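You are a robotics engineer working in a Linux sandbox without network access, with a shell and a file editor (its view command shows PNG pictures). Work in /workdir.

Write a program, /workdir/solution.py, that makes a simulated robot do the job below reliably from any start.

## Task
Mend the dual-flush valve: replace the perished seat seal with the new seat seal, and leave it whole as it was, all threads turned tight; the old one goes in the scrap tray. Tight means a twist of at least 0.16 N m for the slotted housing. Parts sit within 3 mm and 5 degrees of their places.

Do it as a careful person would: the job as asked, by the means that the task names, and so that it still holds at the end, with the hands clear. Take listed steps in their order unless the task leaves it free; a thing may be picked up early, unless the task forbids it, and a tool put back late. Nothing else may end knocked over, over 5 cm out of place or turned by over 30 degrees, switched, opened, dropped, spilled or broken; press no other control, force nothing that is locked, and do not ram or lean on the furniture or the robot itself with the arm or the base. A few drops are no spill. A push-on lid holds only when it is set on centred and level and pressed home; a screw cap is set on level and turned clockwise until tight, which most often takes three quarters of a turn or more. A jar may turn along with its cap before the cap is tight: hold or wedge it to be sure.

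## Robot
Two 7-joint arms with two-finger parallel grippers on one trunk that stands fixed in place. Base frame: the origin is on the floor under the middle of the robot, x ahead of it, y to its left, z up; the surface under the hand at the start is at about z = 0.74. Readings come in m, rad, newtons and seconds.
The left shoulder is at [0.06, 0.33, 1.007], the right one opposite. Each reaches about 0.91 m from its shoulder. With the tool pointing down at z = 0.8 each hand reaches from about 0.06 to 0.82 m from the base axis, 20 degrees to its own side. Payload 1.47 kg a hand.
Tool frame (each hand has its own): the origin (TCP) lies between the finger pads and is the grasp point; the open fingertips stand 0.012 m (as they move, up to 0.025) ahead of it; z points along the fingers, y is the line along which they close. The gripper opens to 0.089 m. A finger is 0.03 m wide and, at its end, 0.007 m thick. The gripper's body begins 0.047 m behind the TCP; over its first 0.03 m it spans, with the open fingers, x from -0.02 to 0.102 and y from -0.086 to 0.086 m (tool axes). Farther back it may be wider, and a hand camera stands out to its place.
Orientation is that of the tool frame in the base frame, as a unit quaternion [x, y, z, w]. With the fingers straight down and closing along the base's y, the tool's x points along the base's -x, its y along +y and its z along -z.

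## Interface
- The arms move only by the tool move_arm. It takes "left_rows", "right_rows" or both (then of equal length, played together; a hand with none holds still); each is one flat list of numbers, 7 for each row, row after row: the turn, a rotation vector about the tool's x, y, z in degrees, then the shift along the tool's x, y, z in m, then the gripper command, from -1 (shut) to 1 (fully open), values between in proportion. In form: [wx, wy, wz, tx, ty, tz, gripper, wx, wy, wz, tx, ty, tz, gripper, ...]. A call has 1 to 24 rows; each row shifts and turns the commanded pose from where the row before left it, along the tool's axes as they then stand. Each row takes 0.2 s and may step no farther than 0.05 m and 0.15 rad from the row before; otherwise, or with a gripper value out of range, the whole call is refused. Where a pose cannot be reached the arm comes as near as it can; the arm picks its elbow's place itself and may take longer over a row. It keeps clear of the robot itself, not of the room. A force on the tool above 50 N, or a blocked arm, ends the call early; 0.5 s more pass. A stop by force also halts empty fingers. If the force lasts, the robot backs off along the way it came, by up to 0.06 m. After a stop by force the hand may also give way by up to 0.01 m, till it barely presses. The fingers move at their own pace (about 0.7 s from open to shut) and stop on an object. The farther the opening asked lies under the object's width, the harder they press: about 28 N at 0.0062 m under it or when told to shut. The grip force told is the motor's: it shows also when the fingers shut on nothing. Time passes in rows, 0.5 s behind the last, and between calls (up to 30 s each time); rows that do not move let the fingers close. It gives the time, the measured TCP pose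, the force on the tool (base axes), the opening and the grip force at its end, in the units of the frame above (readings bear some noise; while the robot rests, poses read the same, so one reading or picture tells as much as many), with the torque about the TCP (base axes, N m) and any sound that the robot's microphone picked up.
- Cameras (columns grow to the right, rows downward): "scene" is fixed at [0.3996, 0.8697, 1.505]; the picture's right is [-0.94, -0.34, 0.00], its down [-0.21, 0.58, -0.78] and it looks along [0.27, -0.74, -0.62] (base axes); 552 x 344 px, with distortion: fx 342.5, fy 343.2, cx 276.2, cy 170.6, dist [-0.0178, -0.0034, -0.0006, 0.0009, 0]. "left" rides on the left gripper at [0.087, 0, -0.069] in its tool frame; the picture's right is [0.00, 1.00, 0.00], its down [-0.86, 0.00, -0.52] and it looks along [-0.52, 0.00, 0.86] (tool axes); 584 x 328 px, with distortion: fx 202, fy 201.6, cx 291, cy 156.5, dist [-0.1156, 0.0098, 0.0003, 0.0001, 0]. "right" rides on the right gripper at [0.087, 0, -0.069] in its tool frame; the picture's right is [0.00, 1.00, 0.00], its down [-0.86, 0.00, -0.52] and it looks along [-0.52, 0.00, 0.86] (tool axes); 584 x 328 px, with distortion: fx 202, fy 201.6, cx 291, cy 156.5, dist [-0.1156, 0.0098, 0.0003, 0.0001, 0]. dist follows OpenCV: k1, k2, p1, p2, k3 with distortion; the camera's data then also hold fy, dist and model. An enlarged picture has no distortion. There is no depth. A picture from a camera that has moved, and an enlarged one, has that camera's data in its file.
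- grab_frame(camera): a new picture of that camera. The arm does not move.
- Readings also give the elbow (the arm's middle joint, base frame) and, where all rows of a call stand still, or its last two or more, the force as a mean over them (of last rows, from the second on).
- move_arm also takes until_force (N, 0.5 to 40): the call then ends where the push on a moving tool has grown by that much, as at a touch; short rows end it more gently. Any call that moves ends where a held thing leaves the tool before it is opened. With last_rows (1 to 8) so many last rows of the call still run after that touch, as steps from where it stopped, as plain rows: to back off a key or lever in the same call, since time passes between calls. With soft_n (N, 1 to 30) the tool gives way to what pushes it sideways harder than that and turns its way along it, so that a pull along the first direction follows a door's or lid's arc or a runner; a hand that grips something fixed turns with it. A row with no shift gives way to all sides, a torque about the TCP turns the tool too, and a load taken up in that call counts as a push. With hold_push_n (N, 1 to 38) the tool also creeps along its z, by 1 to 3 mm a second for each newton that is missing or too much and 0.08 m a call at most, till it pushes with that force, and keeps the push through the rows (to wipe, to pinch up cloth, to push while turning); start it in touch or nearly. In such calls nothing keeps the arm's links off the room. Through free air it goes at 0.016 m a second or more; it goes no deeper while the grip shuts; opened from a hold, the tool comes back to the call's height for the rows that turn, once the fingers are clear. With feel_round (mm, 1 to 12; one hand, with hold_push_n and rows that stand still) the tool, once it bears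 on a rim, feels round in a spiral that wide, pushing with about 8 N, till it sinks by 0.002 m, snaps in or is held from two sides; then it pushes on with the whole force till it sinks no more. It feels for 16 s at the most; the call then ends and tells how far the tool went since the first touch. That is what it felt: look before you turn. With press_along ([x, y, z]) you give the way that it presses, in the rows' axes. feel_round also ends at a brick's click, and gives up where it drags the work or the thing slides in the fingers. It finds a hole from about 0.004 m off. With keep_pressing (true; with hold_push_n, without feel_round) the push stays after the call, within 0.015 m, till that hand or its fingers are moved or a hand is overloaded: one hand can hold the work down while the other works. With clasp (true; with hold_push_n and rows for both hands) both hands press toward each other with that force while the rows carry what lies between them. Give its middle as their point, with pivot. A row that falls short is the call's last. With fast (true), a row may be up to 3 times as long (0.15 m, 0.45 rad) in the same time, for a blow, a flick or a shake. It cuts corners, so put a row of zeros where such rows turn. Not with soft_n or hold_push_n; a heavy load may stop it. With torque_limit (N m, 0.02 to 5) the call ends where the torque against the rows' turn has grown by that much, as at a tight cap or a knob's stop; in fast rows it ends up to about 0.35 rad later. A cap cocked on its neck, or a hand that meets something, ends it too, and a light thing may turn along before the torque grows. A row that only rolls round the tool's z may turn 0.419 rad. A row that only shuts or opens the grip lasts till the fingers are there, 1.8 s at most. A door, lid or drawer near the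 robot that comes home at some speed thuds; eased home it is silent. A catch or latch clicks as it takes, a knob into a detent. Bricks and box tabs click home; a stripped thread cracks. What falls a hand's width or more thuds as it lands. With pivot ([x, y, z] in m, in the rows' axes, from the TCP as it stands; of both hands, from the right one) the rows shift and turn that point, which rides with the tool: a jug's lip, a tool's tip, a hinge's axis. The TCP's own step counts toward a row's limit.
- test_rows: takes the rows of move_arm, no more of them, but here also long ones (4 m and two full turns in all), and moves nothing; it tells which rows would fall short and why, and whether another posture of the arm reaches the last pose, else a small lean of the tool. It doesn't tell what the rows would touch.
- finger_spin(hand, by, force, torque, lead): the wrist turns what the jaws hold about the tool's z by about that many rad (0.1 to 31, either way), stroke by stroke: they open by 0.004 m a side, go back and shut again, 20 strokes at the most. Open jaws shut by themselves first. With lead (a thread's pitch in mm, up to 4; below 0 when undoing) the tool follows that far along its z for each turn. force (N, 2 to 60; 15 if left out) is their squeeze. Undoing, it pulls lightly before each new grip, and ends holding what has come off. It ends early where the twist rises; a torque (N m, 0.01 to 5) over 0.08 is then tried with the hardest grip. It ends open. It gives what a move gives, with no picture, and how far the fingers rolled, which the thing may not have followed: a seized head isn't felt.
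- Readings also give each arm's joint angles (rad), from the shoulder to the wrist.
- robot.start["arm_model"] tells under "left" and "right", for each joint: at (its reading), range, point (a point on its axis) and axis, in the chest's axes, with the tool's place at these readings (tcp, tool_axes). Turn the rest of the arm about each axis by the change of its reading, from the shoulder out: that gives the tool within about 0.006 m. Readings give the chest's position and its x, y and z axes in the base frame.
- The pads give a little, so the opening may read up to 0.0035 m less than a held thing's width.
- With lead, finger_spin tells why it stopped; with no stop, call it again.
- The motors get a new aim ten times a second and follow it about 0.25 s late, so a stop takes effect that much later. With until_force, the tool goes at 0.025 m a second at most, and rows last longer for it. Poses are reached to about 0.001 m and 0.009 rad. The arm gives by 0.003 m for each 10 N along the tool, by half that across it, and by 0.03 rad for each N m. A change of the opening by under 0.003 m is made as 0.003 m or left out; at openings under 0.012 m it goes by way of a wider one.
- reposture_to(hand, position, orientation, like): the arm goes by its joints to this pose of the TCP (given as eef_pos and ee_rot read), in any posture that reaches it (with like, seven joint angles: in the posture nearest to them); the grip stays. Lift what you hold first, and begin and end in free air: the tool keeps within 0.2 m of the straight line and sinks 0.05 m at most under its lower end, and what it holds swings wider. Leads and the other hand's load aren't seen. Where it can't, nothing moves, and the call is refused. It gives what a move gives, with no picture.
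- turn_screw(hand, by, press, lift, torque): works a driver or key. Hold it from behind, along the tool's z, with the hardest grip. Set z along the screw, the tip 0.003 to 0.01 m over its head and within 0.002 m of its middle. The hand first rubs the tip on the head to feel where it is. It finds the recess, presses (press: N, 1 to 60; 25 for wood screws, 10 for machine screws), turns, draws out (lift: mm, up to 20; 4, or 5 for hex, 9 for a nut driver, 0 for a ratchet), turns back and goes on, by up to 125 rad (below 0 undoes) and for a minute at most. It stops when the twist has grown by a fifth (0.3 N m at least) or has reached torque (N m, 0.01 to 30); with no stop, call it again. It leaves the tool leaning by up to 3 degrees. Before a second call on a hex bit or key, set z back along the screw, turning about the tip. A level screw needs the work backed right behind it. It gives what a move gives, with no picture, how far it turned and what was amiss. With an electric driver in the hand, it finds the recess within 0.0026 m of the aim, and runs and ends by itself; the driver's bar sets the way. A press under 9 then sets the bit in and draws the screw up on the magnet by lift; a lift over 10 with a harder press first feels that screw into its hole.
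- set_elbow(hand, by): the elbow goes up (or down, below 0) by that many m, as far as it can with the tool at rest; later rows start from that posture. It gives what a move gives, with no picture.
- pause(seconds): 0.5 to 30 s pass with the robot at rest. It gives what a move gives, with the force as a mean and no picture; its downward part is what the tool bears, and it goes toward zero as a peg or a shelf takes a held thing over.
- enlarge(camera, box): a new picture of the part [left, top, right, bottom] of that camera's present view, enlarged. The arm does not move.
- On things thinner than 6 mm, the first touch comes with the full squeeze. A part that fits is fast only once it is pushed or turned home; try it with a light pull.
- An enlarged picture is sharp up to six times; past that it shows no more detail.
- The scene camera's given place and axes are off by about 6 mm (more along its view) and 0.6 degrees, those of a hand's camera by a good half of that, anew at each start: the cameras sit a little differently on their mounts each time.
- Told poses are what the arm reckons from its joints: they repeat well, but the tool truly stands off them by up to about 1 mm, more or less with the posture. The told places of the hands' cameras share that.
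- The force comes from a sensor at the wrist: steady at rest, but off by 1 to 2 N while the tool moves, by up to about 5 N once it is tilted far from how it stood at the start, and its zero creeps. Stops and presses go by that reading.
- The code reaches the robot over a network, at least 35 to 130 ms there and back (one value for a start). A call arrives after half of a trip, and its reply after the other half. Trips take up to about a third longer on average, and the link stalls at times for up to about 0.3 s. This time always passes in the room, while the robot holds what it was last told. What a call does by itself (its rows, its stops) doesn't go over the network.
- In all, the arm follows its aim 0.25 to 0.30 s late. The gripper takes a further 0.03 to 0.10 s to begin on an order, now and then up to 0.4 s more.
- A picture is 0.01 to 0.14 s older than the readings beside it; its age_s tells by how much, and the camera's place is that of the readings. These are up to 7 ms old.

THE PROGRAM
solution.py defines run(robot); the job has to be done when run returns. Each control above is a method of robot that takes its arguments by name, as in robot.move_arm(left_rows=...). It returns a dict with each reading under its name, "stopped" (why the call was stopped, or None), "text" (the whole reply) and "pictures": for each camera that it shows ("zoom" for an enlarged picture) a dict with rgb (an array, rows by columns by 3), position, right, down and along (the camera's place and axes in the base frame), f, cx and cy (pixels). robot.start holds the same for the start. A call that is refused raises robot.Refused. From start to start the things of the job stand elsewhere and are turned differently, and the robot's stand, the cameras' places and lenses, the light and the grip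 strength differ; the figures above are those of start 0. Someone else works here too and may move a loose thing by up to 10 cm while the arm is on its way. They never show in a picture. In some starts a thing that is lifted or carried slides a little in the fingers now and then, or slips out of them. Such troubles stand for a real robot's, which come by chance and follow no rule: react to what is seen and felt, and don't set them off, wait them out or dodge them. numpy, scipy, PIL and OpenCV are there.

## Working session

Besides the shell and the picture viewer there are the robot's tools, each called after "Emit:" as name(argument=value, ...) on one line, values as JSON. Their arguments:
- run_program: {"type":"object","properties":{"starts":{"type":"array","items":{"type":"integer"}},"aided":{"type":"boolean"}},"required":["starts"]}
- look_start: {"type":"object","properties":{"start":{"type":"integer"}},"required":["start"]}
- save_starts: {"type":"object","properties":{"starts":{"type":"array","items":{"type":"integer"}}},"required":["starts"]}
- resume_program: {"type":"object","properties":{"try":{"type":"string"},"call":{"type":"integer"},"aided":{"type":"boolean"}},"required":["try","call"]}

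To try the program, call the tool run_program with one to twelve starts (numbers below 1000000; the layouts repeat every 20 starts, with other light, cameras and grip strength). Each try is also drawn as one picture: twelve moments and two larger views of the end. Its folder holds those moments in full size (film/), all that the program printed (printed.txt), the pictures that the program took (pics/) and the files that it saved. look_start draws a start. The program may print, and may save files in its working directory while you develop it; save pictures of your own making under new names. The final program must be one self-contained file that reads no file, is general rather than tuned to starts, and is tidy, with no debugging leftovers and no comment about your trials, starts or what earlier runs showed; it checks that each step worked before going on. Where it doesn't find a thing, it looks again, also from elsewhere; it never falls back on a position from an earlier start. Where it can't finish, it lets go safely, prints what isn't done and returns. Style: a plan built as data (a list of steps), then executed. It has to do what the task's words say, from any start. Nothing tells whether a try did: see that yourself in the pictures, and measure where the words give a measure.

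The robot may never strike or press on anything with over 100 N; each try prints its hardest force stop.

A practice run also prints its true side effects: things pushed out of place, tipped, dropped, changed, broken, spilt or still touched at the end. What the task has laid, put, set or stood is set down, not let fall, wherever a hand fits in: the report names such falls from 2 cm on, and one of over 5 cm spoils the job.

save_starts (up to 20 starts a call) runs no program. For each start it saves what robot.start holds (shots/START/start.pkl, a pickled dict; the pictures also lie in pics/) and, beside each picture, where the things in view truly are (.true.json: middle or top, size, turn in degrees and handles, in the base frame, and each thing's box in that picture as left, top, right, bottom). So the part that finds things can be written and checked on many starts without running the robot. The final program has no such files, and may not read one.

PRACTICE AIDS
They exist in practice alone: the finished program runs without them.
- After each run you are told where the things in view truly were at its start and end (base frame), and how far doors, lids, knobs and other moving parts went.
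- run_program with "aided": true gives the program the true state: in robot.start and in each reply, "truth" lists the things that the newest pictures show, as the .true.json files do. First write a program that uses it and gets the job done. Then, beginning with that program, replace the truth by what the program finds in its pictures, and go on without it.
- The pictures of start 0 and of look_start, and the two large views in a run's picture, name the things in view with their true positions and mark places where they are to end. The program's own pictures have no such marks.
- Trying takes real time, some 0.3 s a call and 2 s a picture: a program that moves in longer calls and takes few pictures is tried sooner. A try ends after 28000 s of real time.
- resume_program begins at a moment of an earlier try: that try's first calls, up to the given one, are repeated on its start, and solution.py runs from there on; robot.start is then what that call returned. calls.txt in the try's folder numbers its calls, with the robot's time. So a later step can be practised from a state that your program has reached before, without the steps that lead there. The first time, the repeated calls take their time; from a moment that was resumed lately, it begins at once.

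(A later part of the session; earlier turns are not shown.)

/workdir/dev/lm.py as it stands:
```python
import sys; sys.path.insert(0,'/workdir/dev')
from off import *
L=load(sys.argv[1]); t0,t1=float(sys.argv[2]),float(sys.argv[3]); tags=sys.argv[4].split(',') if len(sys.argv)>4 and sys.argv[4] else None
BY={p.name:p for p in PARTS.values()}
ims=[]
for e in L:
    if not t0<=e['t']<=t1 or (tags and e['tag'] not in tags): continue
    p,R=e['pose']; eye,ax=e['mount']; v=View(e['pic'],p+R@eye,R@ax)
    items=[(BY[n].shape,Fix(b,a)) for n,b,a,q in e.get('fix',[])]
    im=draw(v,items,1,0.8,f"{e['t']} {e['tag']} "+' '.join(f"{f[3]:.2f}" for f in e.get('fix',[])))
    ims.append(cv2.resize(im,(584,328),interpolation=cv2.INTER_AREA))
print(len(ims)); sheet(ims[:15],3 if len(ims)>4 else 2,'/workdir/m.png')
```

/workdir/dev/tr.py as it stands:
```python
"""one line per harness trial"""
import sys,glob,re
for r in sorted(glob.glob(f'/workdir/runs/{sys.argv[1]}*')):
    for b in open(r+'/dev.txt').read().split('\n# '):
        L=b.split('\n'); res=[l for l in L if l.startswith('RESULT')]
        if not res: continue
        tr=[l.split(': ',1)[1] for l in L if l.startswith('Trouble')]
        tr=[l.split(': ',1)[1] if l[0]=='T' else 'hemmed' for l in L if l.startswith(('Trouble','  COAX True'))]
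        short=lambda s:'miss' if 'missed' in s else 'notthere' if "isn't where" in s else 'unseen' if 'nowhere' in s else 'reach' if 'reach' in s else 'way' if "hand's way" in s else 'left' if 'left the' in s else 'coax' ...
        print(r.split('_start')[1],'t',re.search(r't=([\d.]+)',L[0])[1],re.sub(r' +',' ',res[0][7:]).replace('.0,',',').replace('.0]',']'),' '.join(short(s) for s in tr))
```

Emit:
run_program(starts=[136,137,138,139,140,141], aided=true)

```text
start 136: the program ran to its end; ended at 1668 s after 1120 calls; force stops 0; side effects: none; picture: runs/054_start136/film.png
truly, at the start (base frame, m): new seat seal middle [0.613, 0.221, 0.76], turned -112.0 degrees; stop collar middle [0.61, -0.09, 0.934], turned -90.0 degrees; slotted housing middle [0.61, -0.09, 0.865], turned -90.0 degrees; top cap middle [0.61, -0.09, 0.974], turned -90.0 degrees; scrap top [0.605, -0.351, 0.744], turned -94.0 degrees
truly, at the end (base frame, m): new seat seal middle [0.613, 0.221, 0.76], turned -112.0 degrees; lift disc middle [0.29, 0.371, 0.748], turned 2.0 degrees; half-flush float middle [0.47, -0.549, 0.76], turned 72.0 degrees; ballast ring middle [0.35, 0.11, 0.746], turned -57.0 degrees; stop collar middle [0.452, 0.071, 0.749], turned 139.0 degrees; slotted housing middle [0.291, 0.21, 0.8], turned -31.0 degrees; top cap middle [0.431, -0.051, 0.751], turned 32.0 degrees; perished seat seal middle [0.594, -0.352, 0.748], turned -117.0 degrees; scrap top [0.606, -0.351, 0.744], turned -94.0 degrees; repair stand middle [0.61, -0.09, 0.859], turned -90.0 degrees; new seal board middle [0.604, 0.225, 0.75], turned -112.0 degrees; scrap tray middle [0.606, -0.351, 0.757], turned -94.0 degrees; dual-flush valve leaflet middle [0.868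, -0.007, 0.873], turned -78.0 degrees
Trouble while trying to trial 0 edge lift disc: the fingers missed the lift disc
Trouble while trying to trial 1 edge stop collar: the stop collar isn't where it seemed to be
Trouble while trying to trial 2 edge half-flush float: something is in the hand's way

start 137: the program ran to its end; ended at 1235 s after 1317 calls; force stops 0; side effects: none; picture: runs/054_start137/film.png
truly, at the start (base frame, m): new seat seal middle [0.696, 0.206, 0.76], turned -103.0 degrees; stop collar middle [0.66, -0.09, 0.934], turned -90.0 degrees; slotted housing middle [0.66, -0.09, 0.865], turned -90.0 degrees; top cap middle [0.66, -0.09, 0.974], turned -90.0 degrees; scrap top [0.647, -0.353, 0.744], turned -95.0 degrees
truly, at the end (base frame, m): new seat seal middle [0.696, 0.206, 0.76], turned -103.0 degrees; half-flush float middle [0.614, -0.32, 0.768], turned -129.0 degrees; ballast ring middle [0.52, -0.229, 0.746], turned -100.0 degrees; stop collar middle [0.541, 0.071, 0.749], turned -81.0 degrees; slotted housing middle [0.341, 0.19, 0.8], turned -36.0 degrees; top cap middle [0.48, -0.09, 0.751], turned -82.0 degrees; perished seat seal middle [0.64, -0.353, 0.748], turned -115.0 degrees; scrap top [0.647, -0.354, 0.744], turned -95.0 degrees; repair stand middle [0.66, -0.09, 0.859], turned -90.0 degrees; dual-flush valve leaflet middle [0.926, -0.042, 0.873], turned -85.0 degrees; scrap tray middle [0.647, -0.354, 0.757], turned -95.0 degrees; new seal board middle [0.686, 0.208, 0.75], turned -103.0 degrees
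Trouble while trying to trial 1 tray half-flush float: the hand can't get at the place of the half-flush float
Trouble while trying to trial 1 tray half-flush float: the hand can't get at the place of the half-flush float
Trouble while trying to trial 1 tray half-flush float: the hand can't get at the place of the half-flush float
Trouble while trying to trial 1 tray half-flush float: the half-flush float isn't where it seemed to be
Trouble while trying to trial 1 tray half-flush float: the half-flush float is nowhere to be seen
Trouble while trying to trial 1 tray half-flush float: the half-flush float isn't where it seemed to be
Trouble while trying to trial 1 tray half-flush float: the half-flush float is nowhere to be seen
Trouble while trying to trial 1 tray half-flush float: something is in the hand's way

start 138: the program ran to its end; ended at 1289 s after 928 calls; force stops 1, the hardest at 50 N; side effects: none; picture: runs/054_start138/film.png
truly, at the start (base frame, m): new seat seal middle [0.646, 0.307, 0.76], turned -70.0 degrees; stop collar middle [0.61, 0.01, 0.934], turned -90.0 degrees; slotted housing middle [0.61, 0.01, 0.865], turned -90.0 degrees; top cap middle [0.61, 0.01, 0.974], turned -90.0 degrees; perished seat seal middle [0.61, 0.01, 0.825], turned -90.0 degrees; scrap top [0.594, -0.237, 0.744], turned -67.0 degrees
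truly, at the end (base frame, m): new seat seal middle [0.646, 0.307, 0.76], turned -70.0 degrees; lift disc middle [0.472, 0.131, 0.748], turned 179.0 degrees; half-flush float middle [0.372, -0.169, 0.76], turned -145.0 degrees; ballast ring middle [0.51, 0.191, 0.746], turned -127.0 degrees; stop collar middle [0.432, -0.07, 0.749], turned -131.0 degrees; slotted housing middle [0.332, -0.289, 0.8], turned -112.0 degrees; top cap middle [0.43, 0.05, 0.751], turned -37.0 degrees; perished seat seal middle [0.584, -0.241, 0.748], turned -109.0 degrees; scrap top [0.594, -0.237, 0.744], turned -67.0 degrees; repair stand middle [0.61, 0.01, 0.859], turned -90.0 degrees; new seal board middle [0.636, 0.304, 0.75], turned -70.0 degrees; scrap tray middle [0.594, -0.237, 0.757], turned -67.0 degrees; dual-flush valve leaflet middle [0.847, -0.03, 0.873], turned -85.0 degrees
Trouble while trying to trial 3 drum stop collar: the stop collar isn't where it seemed to be
Trouble while trying to trial 3 drum stop collar: a pose was out of reach
Trouble while trying to trial 6 drum half-flush float: the hand can't get at the place of the half-flush float
Trouble (test) stopped in row 4 (left hand): the force on the tool passed its limit at 50 N (the readings are from after the stop); the commanded pose is now the measured
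Trouble while trying to trial 8 edge lift disc: the hand can't get at the place of the lift disc
Trouble while trying to trial 8 edge lift disc: the lift disc isn't where it seemed to be

start 139: the program ran to its end; ended at 2220 s after 1720 calls; force stops 0; side effects: none; picture: runs/054_start139/film.png
truly, at the start (base frame, m): new seat seal middle [0.658, 0.099, 0.76], turned -81.0 degrees; stop collar middle [0.66, -0.19, 0.934], turned -90.0 degrees; slotted housing middle [0.66, -0.19, 0.865], turned -90.0 degrees; top cap middle [0.66, -0.19, 0.974], turned -90.0 degrees; scrap top [0.641, -0.515, 0.744], turned -76.0 degrees
truly, at the end (base frame, m): new seat seal middle [0.658, 0.099, 0.76], turned -81.0 degrees; lift disc middle [0.646, -0.545, 0.756], turned -141.0 degrees; stop collar middle [0.52, -0.349, 0.749], turned -161.0 degrees; slotted housing middle [0.46, 0.23, 0.8], turned -33.0 degrees; top cap middle [0.48, -0.13, 0.751], turned -77.0 degrees; perished seat seal middle [0.634, -0.505, 0.748], turned -110.0 degrees; scrap top [0.642, -0.521, 0.744], turned -73.0 degrees; repair stand middle [0.66, -0.19, 0.859], turned -90.0 degrees; dual-flush valve leaflet middle [0.91, -0.186, 0.873], turned -77.0 degrees; new seal board middle [0.648, 0.098, 0.75], turned -81.0 degrees; scrap tray middle [0.642, -0.521, 0.757], turned -73.0 degrees
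Trouble while trying to trial 2 tray lift disc: the lift disc isn't where it seemed to be
Trouble while trying to trial 2 tray lift disc: the lift disc isn't where it seemed to be
Trouble while trying to trial 2 tray lift disc: the lift disc isn't where it seemed to be
Trouble while trying to trial 2 tray lift disc: the lift disc isn't where it seemed to be
Trouble while trying to trial 2 tray lift disc: the lift disc isn't where it seemed to be
Trouble while trying to trial 2 tray lift disc: the lift disc is nowhere to be seen
Trouble while trying to trial 2 tray lift disc: the lift disc isn't where it seemed to be
Trouble while trying to trial 2 tray lift disc: the lift disc isn't where it seemed to be

start 140: the program ran to its end; ended at 1151 s after 791 calls; force stops 1, the hardest at 50 N; side effects: none; picture: runs/054_start140/film.png
truly, at the start (base frame, m): new seat seal middle [0.623, 0.455, 0.76], turned -83.0 degrees; stop collar middle [0.61, 0.16, 0.934], turned -90.0 degrees; slotted housing middle [0.61, 0.16, 0.865], turned -90.0 degrees; top cap middle [0.61, 0.16, 0.974], turned -90.0 degrees; scrap top [0.612, -0.101, 0.744], turned -57.0 degrees
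truly, at the end (base frame, m): new seat seal middle [0.623, 0.455, 0.76], turned -83.0 degrees; lift disc middle [0.41, -0.12, 0.748], turned -152.0 degrees; half-flush float middle [0.35, -0.382, 0.76], turned -157.0 degrees; ballast ring middle [0.33, -0.179, 0.746], turned -130.0 degrees; stop collar middle [0.39, -0.019, 0.749], turned 25.0 degrees; slotted housing middle [0.451, 0.599, 0.8], turned -18.0 degrees; top cap middle [0.32, 0.224, 0.751], turned 66.0 degrees; perished seat seal middle [0.606, -0.093, 0.748], turned -109.0 degrees; scrap top [0.612, -0.101, 0.744], turned -57.0 degrees; repair stand middle [0.61, 0.16, 0.859], turned -90.0 degrees; dual-flush valve leaflet middle [0.883, 0.263, 0.873], turned -91.0 degrees; scrap tray middle [0.612, -0.101, 0.757], turned -57.0 degrees; new seal board middle [0.613, 0.454, 0.75], turned -83.0 degrees
Trouble while trying to fetch 0: the stop collar isn't where it seemed to be
Trouble while trying to down 2: stopped in row 5 (left hand): the held thing left the tool; the commanded pose is now the measured one
Trouble (test) stopped in row 5 (left hand): the force on the tool passed its limit at 50 N (the readings are from after the stop); the commanded pose is now the measured
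Trouble while trying to down 8: stopped in row 1 (left hand): the held thing left the tool; the commanded pose is now the measured one

start 141: the program ran to its end; ended at 1334 s after 975 calls; force stops 0; side effects: none; picture: runs/054_start141/film.png
truly, at the start (base frame, m): new seat seal middle [0.684, 0.12, 0.76], turned -103.0 degrees; stop collar middle [0.66, -0.19, 0.934], turned -90.0 degrees; slotted housing middle [0.66, -0.19, 0.865], turned -90.0 degrees; top cap middle [0.66, -0.19, 0.974], turned -90.0 degrees; scrap top [0.666, -0.514, 0.744], turned -127.0 degrees
truly, at the end (base frame, m): new seat seal middle [0.684, 0.12, 0.76], turned -103.0 degrees; lift disc middle [0.52, 0.191, 0.748], turned -54.0 degrees; half-flush float middle [0.479, -0.53, 0.76], turned -128.0 degrees; ballast ring middle [0.501, -0.05, 0.746], turned -7.0 degrees; stop collar middle [0.541, -0.35, 0.749], turned -117.0 degrees; slotted housing middle [0.341, 0.051, 0.8], turned -32.0 degrees; top cap middle [0.492, -0.197, 0.751], turned -129.0 degrees; perished seat seal middle [0.655, -0.512, 0.748], turned -117.0 degrees; scrap top [0.666, -0.513, 0.744], turned -127.0 degrees; repair stand middle [0.66, -0.19, 0.859], turned -90.0 degrees; new seal board middle [0.674, 0.122, 0.75], turned -103.0 degrees
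Trouble while trying to fetch 1: the stop collar isn't where it seemed to be
Trouble while trying to trial 1 edge stop collar: the stop collar isn't where it seemed to be
Trouble while trying to trial 5 drum ballast ring: something is in the hand's way
Trouble (test) the place is out of reach
```

```bash
cd /workdir; python3 dev/tr.py 054
```

```text
136 t 367.4 0 edge lift disc lay [-0.033 -0.096 0.019] 28 True 388 moved [0, 0, 0, 0, 0, 0] miss coax
136 t 816.9 1 edge stop collar lay [ 0.041 -0.166 0.01 ] 0 True 105 moved [0, 0, 0, 0, 0, 0] notthere coax
136 t 984.9 2 edge half-flush float lay [-0.013 -0.145 0.024] 90 True 96 moved [0, 0, 0, 0, 0, 0] way
136 t 1141.1 3 drum stop collar lay [-0.078 0.132 0.01 ] 0 True 20 moved [0, 0, 0, 0, 0, 0] 
136 t 1217.3 4 drum top cap lay [-0.024 0.061 0.03 ] 0 True 71 moved [0, 0, 0, 0, 0, 0] 
136 t 1346.6 5 tray stop collar lay [0.01 0.037 0.014] 0 True 63 moved [0, 0, 0, 0, 0, 0] 
136 t 1469.4 6 drum half-flush float lay [-0.063 0.018 0.039] 0 True 18 moved [0, 0, 0, 0, 0, 0] 
136 t 1548.0 7 edge stop collar lay [0.021 0.154 0.01 ] 180 True 20 moved [0, 0, 0, 0, 0, 0] 
136 t 1630.0 8 edge top cap lay [-0.147 0.01 0.012] 0 True 19 moved [0, 0, 0, 0, 0, 0] 
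137 t 369.2 0 tray stop collar lay [-0.111 0.426 0.009] 0 True 18 moved [0, 0, 0, 0, 0, 0] 
137 t 442.1 1 tray half-flush float lay [-0.037 0.035 0.028] 13 False 793 moved [0, -1, 0, 0, 0, 0] getat getat getat notthere unseen notthere unseen coax way
138 t 357.0 0 edge top cap lay [-0.168 0.035 0.011] 180 True 108 moved [0, 0, 0, 0, 0, 0] 
138 t 515.4 1 edge ballast ring lay [-0.148 0.066 0.006] 180 True 20 moved [0, 0, 0, 0, 0, 0] 
138 t 588.0 2 drum ballast ring lay [-0.042 -0.048 0.024] 180 True 17 moved [0, 0, 0, 0, 0, 0] 
138 t 661.5 3 drum stop collar lay [-0.181 -0.12 0.009] 0 True 84 moved [0, 0, 0, 0, 0, 0] notthere coax reach
138 t 802.6 4 edge lift disc lay [-0.1 0.421 0.008] 0 True 20 moved [0, 0, 0, 0, 0, 0] 
138 t 877.9 5 edge ballast ring lay [-0.074 0.146 0.006] 180 True 18 moved [0, 0, 0, 0, 0, 0] 
138 t 950.1 6 drum half-flush float lay [-0.32 -0.18 0.05] 0 True 56 moved [0, 0, 0, 0, 0, 0] getat coax
138 t 1083.6 7 drum half-flush float lay [-0.239 -0.181 0.02 ] 0 True 19 moved [0, 0, 0, 0, 0, 0] 
138 t 1162.0 8 edge lift disc lay [ 0.009 -0.105 0.008] 0 True 107 moved [0, 0, 0, 0, 0, 0] getat coax notthere
139 t 347.9 0 edge ballast ring lay [-0.151 -0.053 0.006] 180 True 18 moved [0, 0, 0, 0, 0, 0] 
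139 t 425.3 1 tray stop collar lay [-0.03 -0.035 0.013] 0 True 211 moved [1, -15, 0, 0, 0, 0] getat coax getat way way way way coax
139 t 720.4 2 tray lift disc lay [ 0.003 -0.039 0.016] 12 False 1500 moved [0, 9, 0, 0, 0, 0] notthere coax notthere coax notthere coax notthere coax notthere unseen coax notthere notthere
140 t 415.4 0 edge stop collar lay [-0.107 -0.014 0.008] 0 True 20 moved [0, 0, 0, 0, 0, 0] 
140 t 492.9 1 edge stop collar lay [-0.148 -0.035 0.008] 180 True 20 moved [0, 0, 0, 0, 0, 0] 
140 t 569.4 2 edge half-flush float lay [-0.051 -0.129 0.022] 90 True 64 moved [0, 0, 0, 0, 0, 0] 
140 t 692.5 3 drum top cap lay [-0.058 0.012 0.028] 0 True 18 moved [0, 0, 0, 0, 0, 0] 
140 t 789.1 4 drum stop collar lay [-0.22 -0.181 0.008] 180 True 21 moved [0, 0, 0, 0, 0, 0] 
140 t 867.0 5 drum lift disc lay [-0.061 -0.023 0.025] 0 True 18 moved [0, 0, 0, 0, 0, 0] 
140 t 940.9 6 drum lift disc lay [-0.043 -0.051 0.025] 0 True 19 moved [0, 0, 0, 0, 0, 0] 
140 t 1017.4 7 drum lift disc lay [-0.044 0.049 0.025] 0 True 19 moved [0, 0, 0, 0, 0, 0] 
140 t 1099.6 8 drum top cap lay [0.002 0.076 0.028] 0 True 24 moved [0, 0, 0, 0, 0, 0] 
141 t 343.7 0 edge top cap lay [0.177 0.242 0.016] 90 True 127 moved [0, 0, 0, 0, 0, 0] 
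141 t 542.6 1 edge stop collar lay [-0.14 0.006 0.02 ] 131 True 168 moved [0, 0, 0, 0, 0, 0] notthere coax
141 t 763.0 2 edge ballast ring lay [-0.148 0.027 0.006] 180 True 22 moved [0, 0, 0, 0, 0, 0] 
141 t 843.7 3 drum ballast ring lay [-0.017 -0.075 0.024] 180 True 22 moved [0, 0, 0, 0, 0, 0] 
141 t 927.0 4 drum stop collar lay [-0.05 0.044 0.027] 180 True 18 moved [0, 0, 0, 0, 0, 0] 
141 t 1000.0 5 drum ballast ring lay [-0.032 -0.053 0.024] 180 True 76 moved [0, 0, 0, 0, 0, 0] way coax
141 t 1139.9 6 tray stop collar lay [-0.13 0.168 0.286] 180 True 19 moved [0, 0, 0, 0, 0, 0] 
141 t 1214.1 7 drum ballast ring lay [-0.02 -0.074 0.024] 180 True 22 moved [0, 0, 0, 0, 0, 0] 
141 t 1296.5 8 edge ballast ring lay [-0.077 0.141 0.006] 0 True 19 moved [0, 0, 0, 0, 0, 0] 
```

```bash
cd /workdir; for s in 136 138 140 141; do grep -B4 -A6 "collar isn't where" runs/054_start$s/dev.txt | grep -Ev '^   !|mouth' | cut -c1-150; echo; done
```

```text
  spot stop coll t=865.8 q=1.00 tilt=0.0 err=[-2.0, -1.5, -1.0] T=0 yaw=-51.0
  exam stop coll t=865.8 q=0.96 tilt=0.0 err=[-2.2, -0.7, -2.1] T=0 yaw=-51.0
  choose right pick at [-0.17  0.16] d 0.55 lean 42 swing 16 room 25.4 of 53.8 cost 0.0 spent 1
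  near stop coll t=875.0 NONE true=([0.528, 0.128, 0.749], 0) seen=True
Trouble while trying to trial 1 edge stop collar: the stop collar isn't where it seemed to be
  spot stop coll t=885.7 q=1.00 tilt=0.0 err=[-2.8, -3.3, -1.0] T=0 yaw=-45.0
  exam stop coll t=885.7 q=0.96 tilt=0.0 err=[-2.8, -3.4, -2.1] T=0 yaw=-45.0
  choose right pick at [-0.08  0.21] d 0.65 lean 30 swing 26 room 11.7 of 15.1 cost 0.0 spent 2
  COAX True t 902.8
  spot stop coll t=905.8 q=1.00 tilt=0.0 err=[-1.8, -1.9, -1.0] T=0 yaw=-44.0

  spot stop coll t=663.3 q=1.00 tilt=0.0 err=[87.4, 207.6, 18.4] T=0 yaw=-110.0
  exam stop coll t=663.3 q=0.92 tilt=0.0 err=[87.8, 208.4, 17.5] T=0 yaw=-110.0
  choose left pick at [-0.04  0.06] d 0.57 lean -48 swing 165 room -1.1 of -1.1 cost 0.05 spent 1
  near stop coll t=675.7 NONE true=([0.43, -0.11, 0.749], 0) seen=False
Trouble while trying to trial 3 drum stop collar: the stop collar isn't where it seemed to be
  spot stop coll t=688.7 q=1.00 tilt=0.0 err=[89.6, 208.0, 18.4] T=0 yaw=-110.0
  exam stop coll t=688.7 q=0.92 tilt=0.0 err=[88.5, 208.4, 17.6] T=0 yaw=-110.0
  choose left pick at [-0.04  0.05] d 0.58 lean 42 swing 16 room 4.7 of 5.2 cost 0.0 spent 2
  COAX True t 704.2
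  spot stop coll t=707.4 q=1.00 tilt=0.0 err=[70.4, 212.6, 18.4] T=0 yaw=-110.0

  spot stop coll t=336.8 q=1.00 tilt=0.0 err=[-2.5, 1.6, 0.7] T=0 yaw=-124.0
  exam stop coll t=336.8 q=0.94 tilt=0.0 err=[-1.9, 2.2, -0.7] T=0 yaw=-124.0
  choose left pick at [-0.23 -0.23] d 0.52 lean 42 swing 16 room 41.9 of 69.5 cost 0.0 spent 1
  near stop coll t=345.7 NONE true=([0.368, -0.153, 0.749], 0) seen=True
Trouble while trying to fetch 0: the stop collar isn't where it seemed to be
  spot stop coll t=356.9 q=1.00 tilt=0.0 err=[-0.5, 2.1, 0.7] T=0 yaw=-124.0
  exam stop coll t=356.9 q=0.92 tilt=0.0 err=[-1.1, 1.8, -0.4] T=0 yaw=-124.0
  choose left pick at [-0.24 -0.31] d 0.57 lean 30 swing 8 room 18.9 of 22.3 cost 0.0 spent 2
  COAX True t 373.8
  spot stop coll t=377.9 q=1.00 tilt=0.0 err=[-0.3, 2.7, 0.7] T=0 yaw=-122.0

  spot stop coll t=490.7 q=1.00 tilt=0.0 err=[0.3, -2.2, 0.4] T=0 yaw=-106.0
  exam stop coll t=490.7 q=0.96 tilt=0.0 err=[0.3, -2.4, -0.4] T=0 yaw=-106.0
  choose right pick at [-0.12 -0.16] d 0.48 lean 42 swing 16 room 39.1 of 60.9 cost 0.0 spent 1
  near stop coll t=499.6 NONE true=([0.465, -0.403, 0.749], 0) seen=True
Trouble while trying to fetch 1: the stop collar isn't where it seemed to be
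  spot stop coll t=509.9 q=1.00 tilt=0.0 err=[0.1, -1.4, 0.4] T=0 yaw=-105.0
  exam stop coll t=509.9 q=0.96 tilt=0.0 err=[0.1, -1.5, -0.5] T=0 yaw=-105.0
  COAX False t 509.9
  choose right pick at [-0.2  -0.21] d 0.41 lean 42 swing 26 room 66.0 of 82.8 cost 0.0 spent 2
  near stop coll t=519.7 q=1.00 tilt=0.0 err=[0.9, 0.6, 0.3] T=0 yaw=-105.0
--
  spot stop coll t=608.1 NONE true=([0.52, -0.184, 0.76], 131) seen=True
  spot stop coll t=611.2 NONE true=([0.52, -0.184, 0.76], 131) seen=True
  choose right pick at [-0.16 -0.  ] d 0.46 lean 42 swing -2 room 0.8 of 5.1 cost 0.05 spent 1
  near stop coll t=625.0 NONE true=([0.52, -0.184, 0.76], 131) seen=True
Trouble while trying to trial 1 edge stop collar: the stop collar isn't where it seemed to be
  spot stop coll t=636.7 q=0.68 tilt=90.0 err=[2.0, -0.9, -0.6] T=131 yaw=-103.0 ax=20
  exam stop coll t=636.7 q=1.00 tilt=48.9 err=[3.3, -2.1, -2.6] T=131 yaw=-103.0 ax=19
  choose right pick at [-0.14  0.  ] d 0.48 lean 42 swing 16 room 16.1 of 16.1 cost 0.0 spent 2
  COAX True t 652.0
  spot stop coll t=656.0 q=0.74 tilt=90.0 err=[1.4, -3.7, -0.6] T=131 yaw=-106.0 ax=20
```

```bash
cd /workdir; awk '/# trial 1/,/# down 1/' runs/054_start137/dev.txt | grep -Ev '^   !|mouth|spot.*NONE' | cut -c1-150 | head -50; timeout 200 python3 dev/lm.py 054_start137 440 900 measure,examine
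```

```text
# trial 1 tray half-flush float t=442.1 call=299
  spot half-flus t=445.2 q=0.65 tilt=90.0 err=[14.4, 3.5, -1.3] T=13 yaw=-129.0 ax=160
  exam half-flus t=445.2 NONE true=([0.615, -0.319, 0.768], 13) seen=True
Trouble while trying to trial 1 tray half-flush float: the hand can't get at the place of the half-flush float
  spot half-flus t=525.6 q=0.69 tilt=0.0 err=[13.8, 4.5, -3.8] T=13 yaw=-129.0
  exam half-flus t=525.6 NONE true=([0.615, -0.319, 0.768], 13) seen=True
  COAX False t 605.2
Trouble while trying to trial 1 tray half-flush float: the hand can't get at the place of the half-flush float
  spot half-flus t=617.2 q=0.72 tilt=0.0 err=[14.6, 5.6, -3.8] T=13 yaw=-129.0
  exam half-flus t=617.2 NONE true=([0.615, -0.319, 0.768], 13) seen=True
  COAX False t 695.9
Trouble while trying to trial 1 tray half-flush float: the hand can't get at the place of the half-flush float
  spot half-flus t=707.9 q=0.64 tilt=90.0 err=[9.6, 4.9, -1.3] T=13 yaw=-129.0 ax=20
  exam half-flus t=707.9 NONE true=([0.615, -0.319, 0.768], 13) seen=True
  COAX False t 786.9
  choose right pick at [-0.04 -0.22] d 0.56 lean 22 swing 72 room -7.0 of -6.8 cost 0.152 spent 1
  near half-flus t=797.6 NONE true=([0.615, -0.319, 0.768], 13) seen=True
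Trouble while trying to trial 1 tray half-flush float: the half-flush float isn't where it seemed to be
  spot half-flus t=812.6 q=0.64 tilt=90.0 err=[6.0, 2.3, -1.3] T=13 yaw=-129.0 ax=20
  exam half-flus t=812.6 NONE true=([0.615, -0.319, 0.768], 13) seen=True
Trouble while trying to trial 1 tray half-flush float: the half-flush float is nowhere to be seen
  spot half-flus t=903.8 q=0.65 tilt=90.0 err=[11.0, 3.0, -1.3] T=13 yaw=-129.0 ax=80
  exam half-flus t=903.8 NONE true=([0.615, -0.319, 0.768], 13) seen=True
  COAX False t 983.0
  choose right pick at [-0.04 -0.24] d 0.56 lean 22 swing -65 room -7.5 of -7.5 cost 0.058 spent 2
  near half-flus t=995.6 NONE true=([0.615, -0.319, 0.768], 13) seen=True
Trouble while trying to trial 1 tray half-flush float: the half-flush float isn't where it seemed to be
  spot half-flus t=1014.5 q=0.71 tilt=0.0 err=[14.8, 4.6, -3.8] T=13 yaw=-129.0
  exam half-flus t=1014.5 NONE true=([0.615, -0.319, 0.768], 13) seen=True
Trouble while trying to trial 1 tray half-flush float: the half-flush float is nowhere to be seen
  spot half-flus t=1108.0 q=0.70 tilt=0.0 err=[14.7, 4.6, -3.8] T=13 yaw=-129.0
  exam half-flus t=1108.0 NONE true=([0.615, -0.319, 0.768], 13) seen=True
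  choose right pick at [-0.04 -0.23] d 0.57 lean 42 swing 16 room 9.1 of 12.1 cost 0.0 spent 3
  COAX True t 1206.0
  spot half-flus t=1211.3 q=0.74 tilt=0.0 err=[12.1, 4.3, -3.8] T=13 yaw=-130.0
  exam half-flus t=1211.3 q=0.82 tilt=24.2 err=[4.6, 4.6, 1.6] T=13 yaw=-130.0 ax=-177
  choose right pick at [-0.05 -0.23] d 0.55 lean 42 swing -1 room -8.5 of -5.7 cost 0.05 spent 4
  near half-flus t=1221.6 NONE true=([0.614, -0.319, 0.768], 13) seen=True
Trouble while trying to trial 1 tray half-flush float: something is in the hand's way
RESULT 1 tray half-flush float lay [-0.037  0.035  0.028] 13 False 793 moved [0.0, -1.0, 0.0, 0.0, 0.0, 0.0]
6
```

View /workdir/m.png

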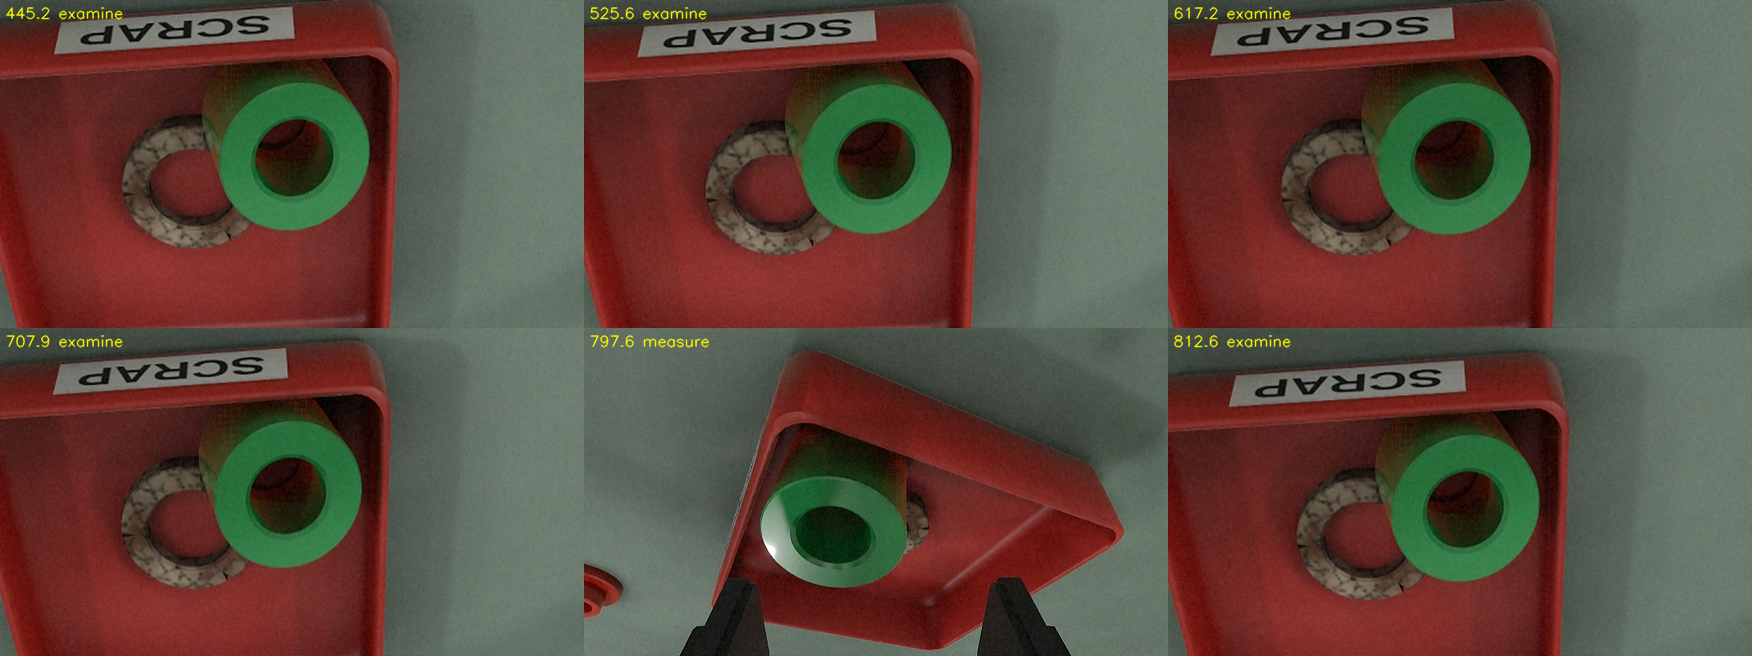

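```bash
cd /workdir; ls dev runs | head -120; wc -l dev/p1.py dev/p2.py; awk 'length>120{print FILENAME": "FNR": "length}' dev/p1.py dev/p2.py
```

```text
dev:
br.pkl
br.py
br2.py
br3.py
br4.py
br5.py
br6.py
cache.pkl
cache.py
calls.py
collect.py
e1.py
e10.py
e11.py
e2.py
e3.py
e4.py
e5.py
e6.py
e7.py
e8.py
e9.py
ep.py
ex1.pkl
ex1.py
ex2.py
final_v1.py
fixt.py
fl.py
g1.py
gc.pkl
jo.py
joints.py
lib.py
lm.py
logmont.py
main.py
mk.sh
mkd.sh
mkr.py
mkx.py
mkz.sh
mont.py
moved.py
off.py
p1.py
p1_v1.py
p1_v2.py
p1_v3.py
p1_v5.py
p1_v6.py
p1_v7.py
p2.py
p2_v1.py
p2_v2.py
p2_v3.py
p2_v4.py
p2_v5.py
p2_v6.py
p2_v7.py
rs.pkl
rs.py
rs2.py
seat.py
sl.py
slides.py
snap.py
snd.py
st.py
sub.py
t1.py
t10.py
t11.py
t12.py
t13.py
t14.py
t15.py
t2.py
t3.py
t4.py
t5.py
t6.py
t7.py
t8.py
t9.py
tr.py
v1.py
v2.py
v3.py
v4.py
v5.py
v6.py
v7.py
v8.py
vis.py
wrap.py
x1.py
x10.py
x11.py
x2.py
x3.py
x4.py
x5.py
x6.py
x7.py
x8.py
x9.py
xh.py
y1.py
z1.py
z2.py

runs:
002_start0
003_start0
004_start0
005_start0
006_start0
007_start0
  499 dev/p1.py
 1233 dev/p2.py
 1732 total
dev/p2.py: 454: 123
dev/p2.py: 467: 121
dev/p2.py: 814: 122
```

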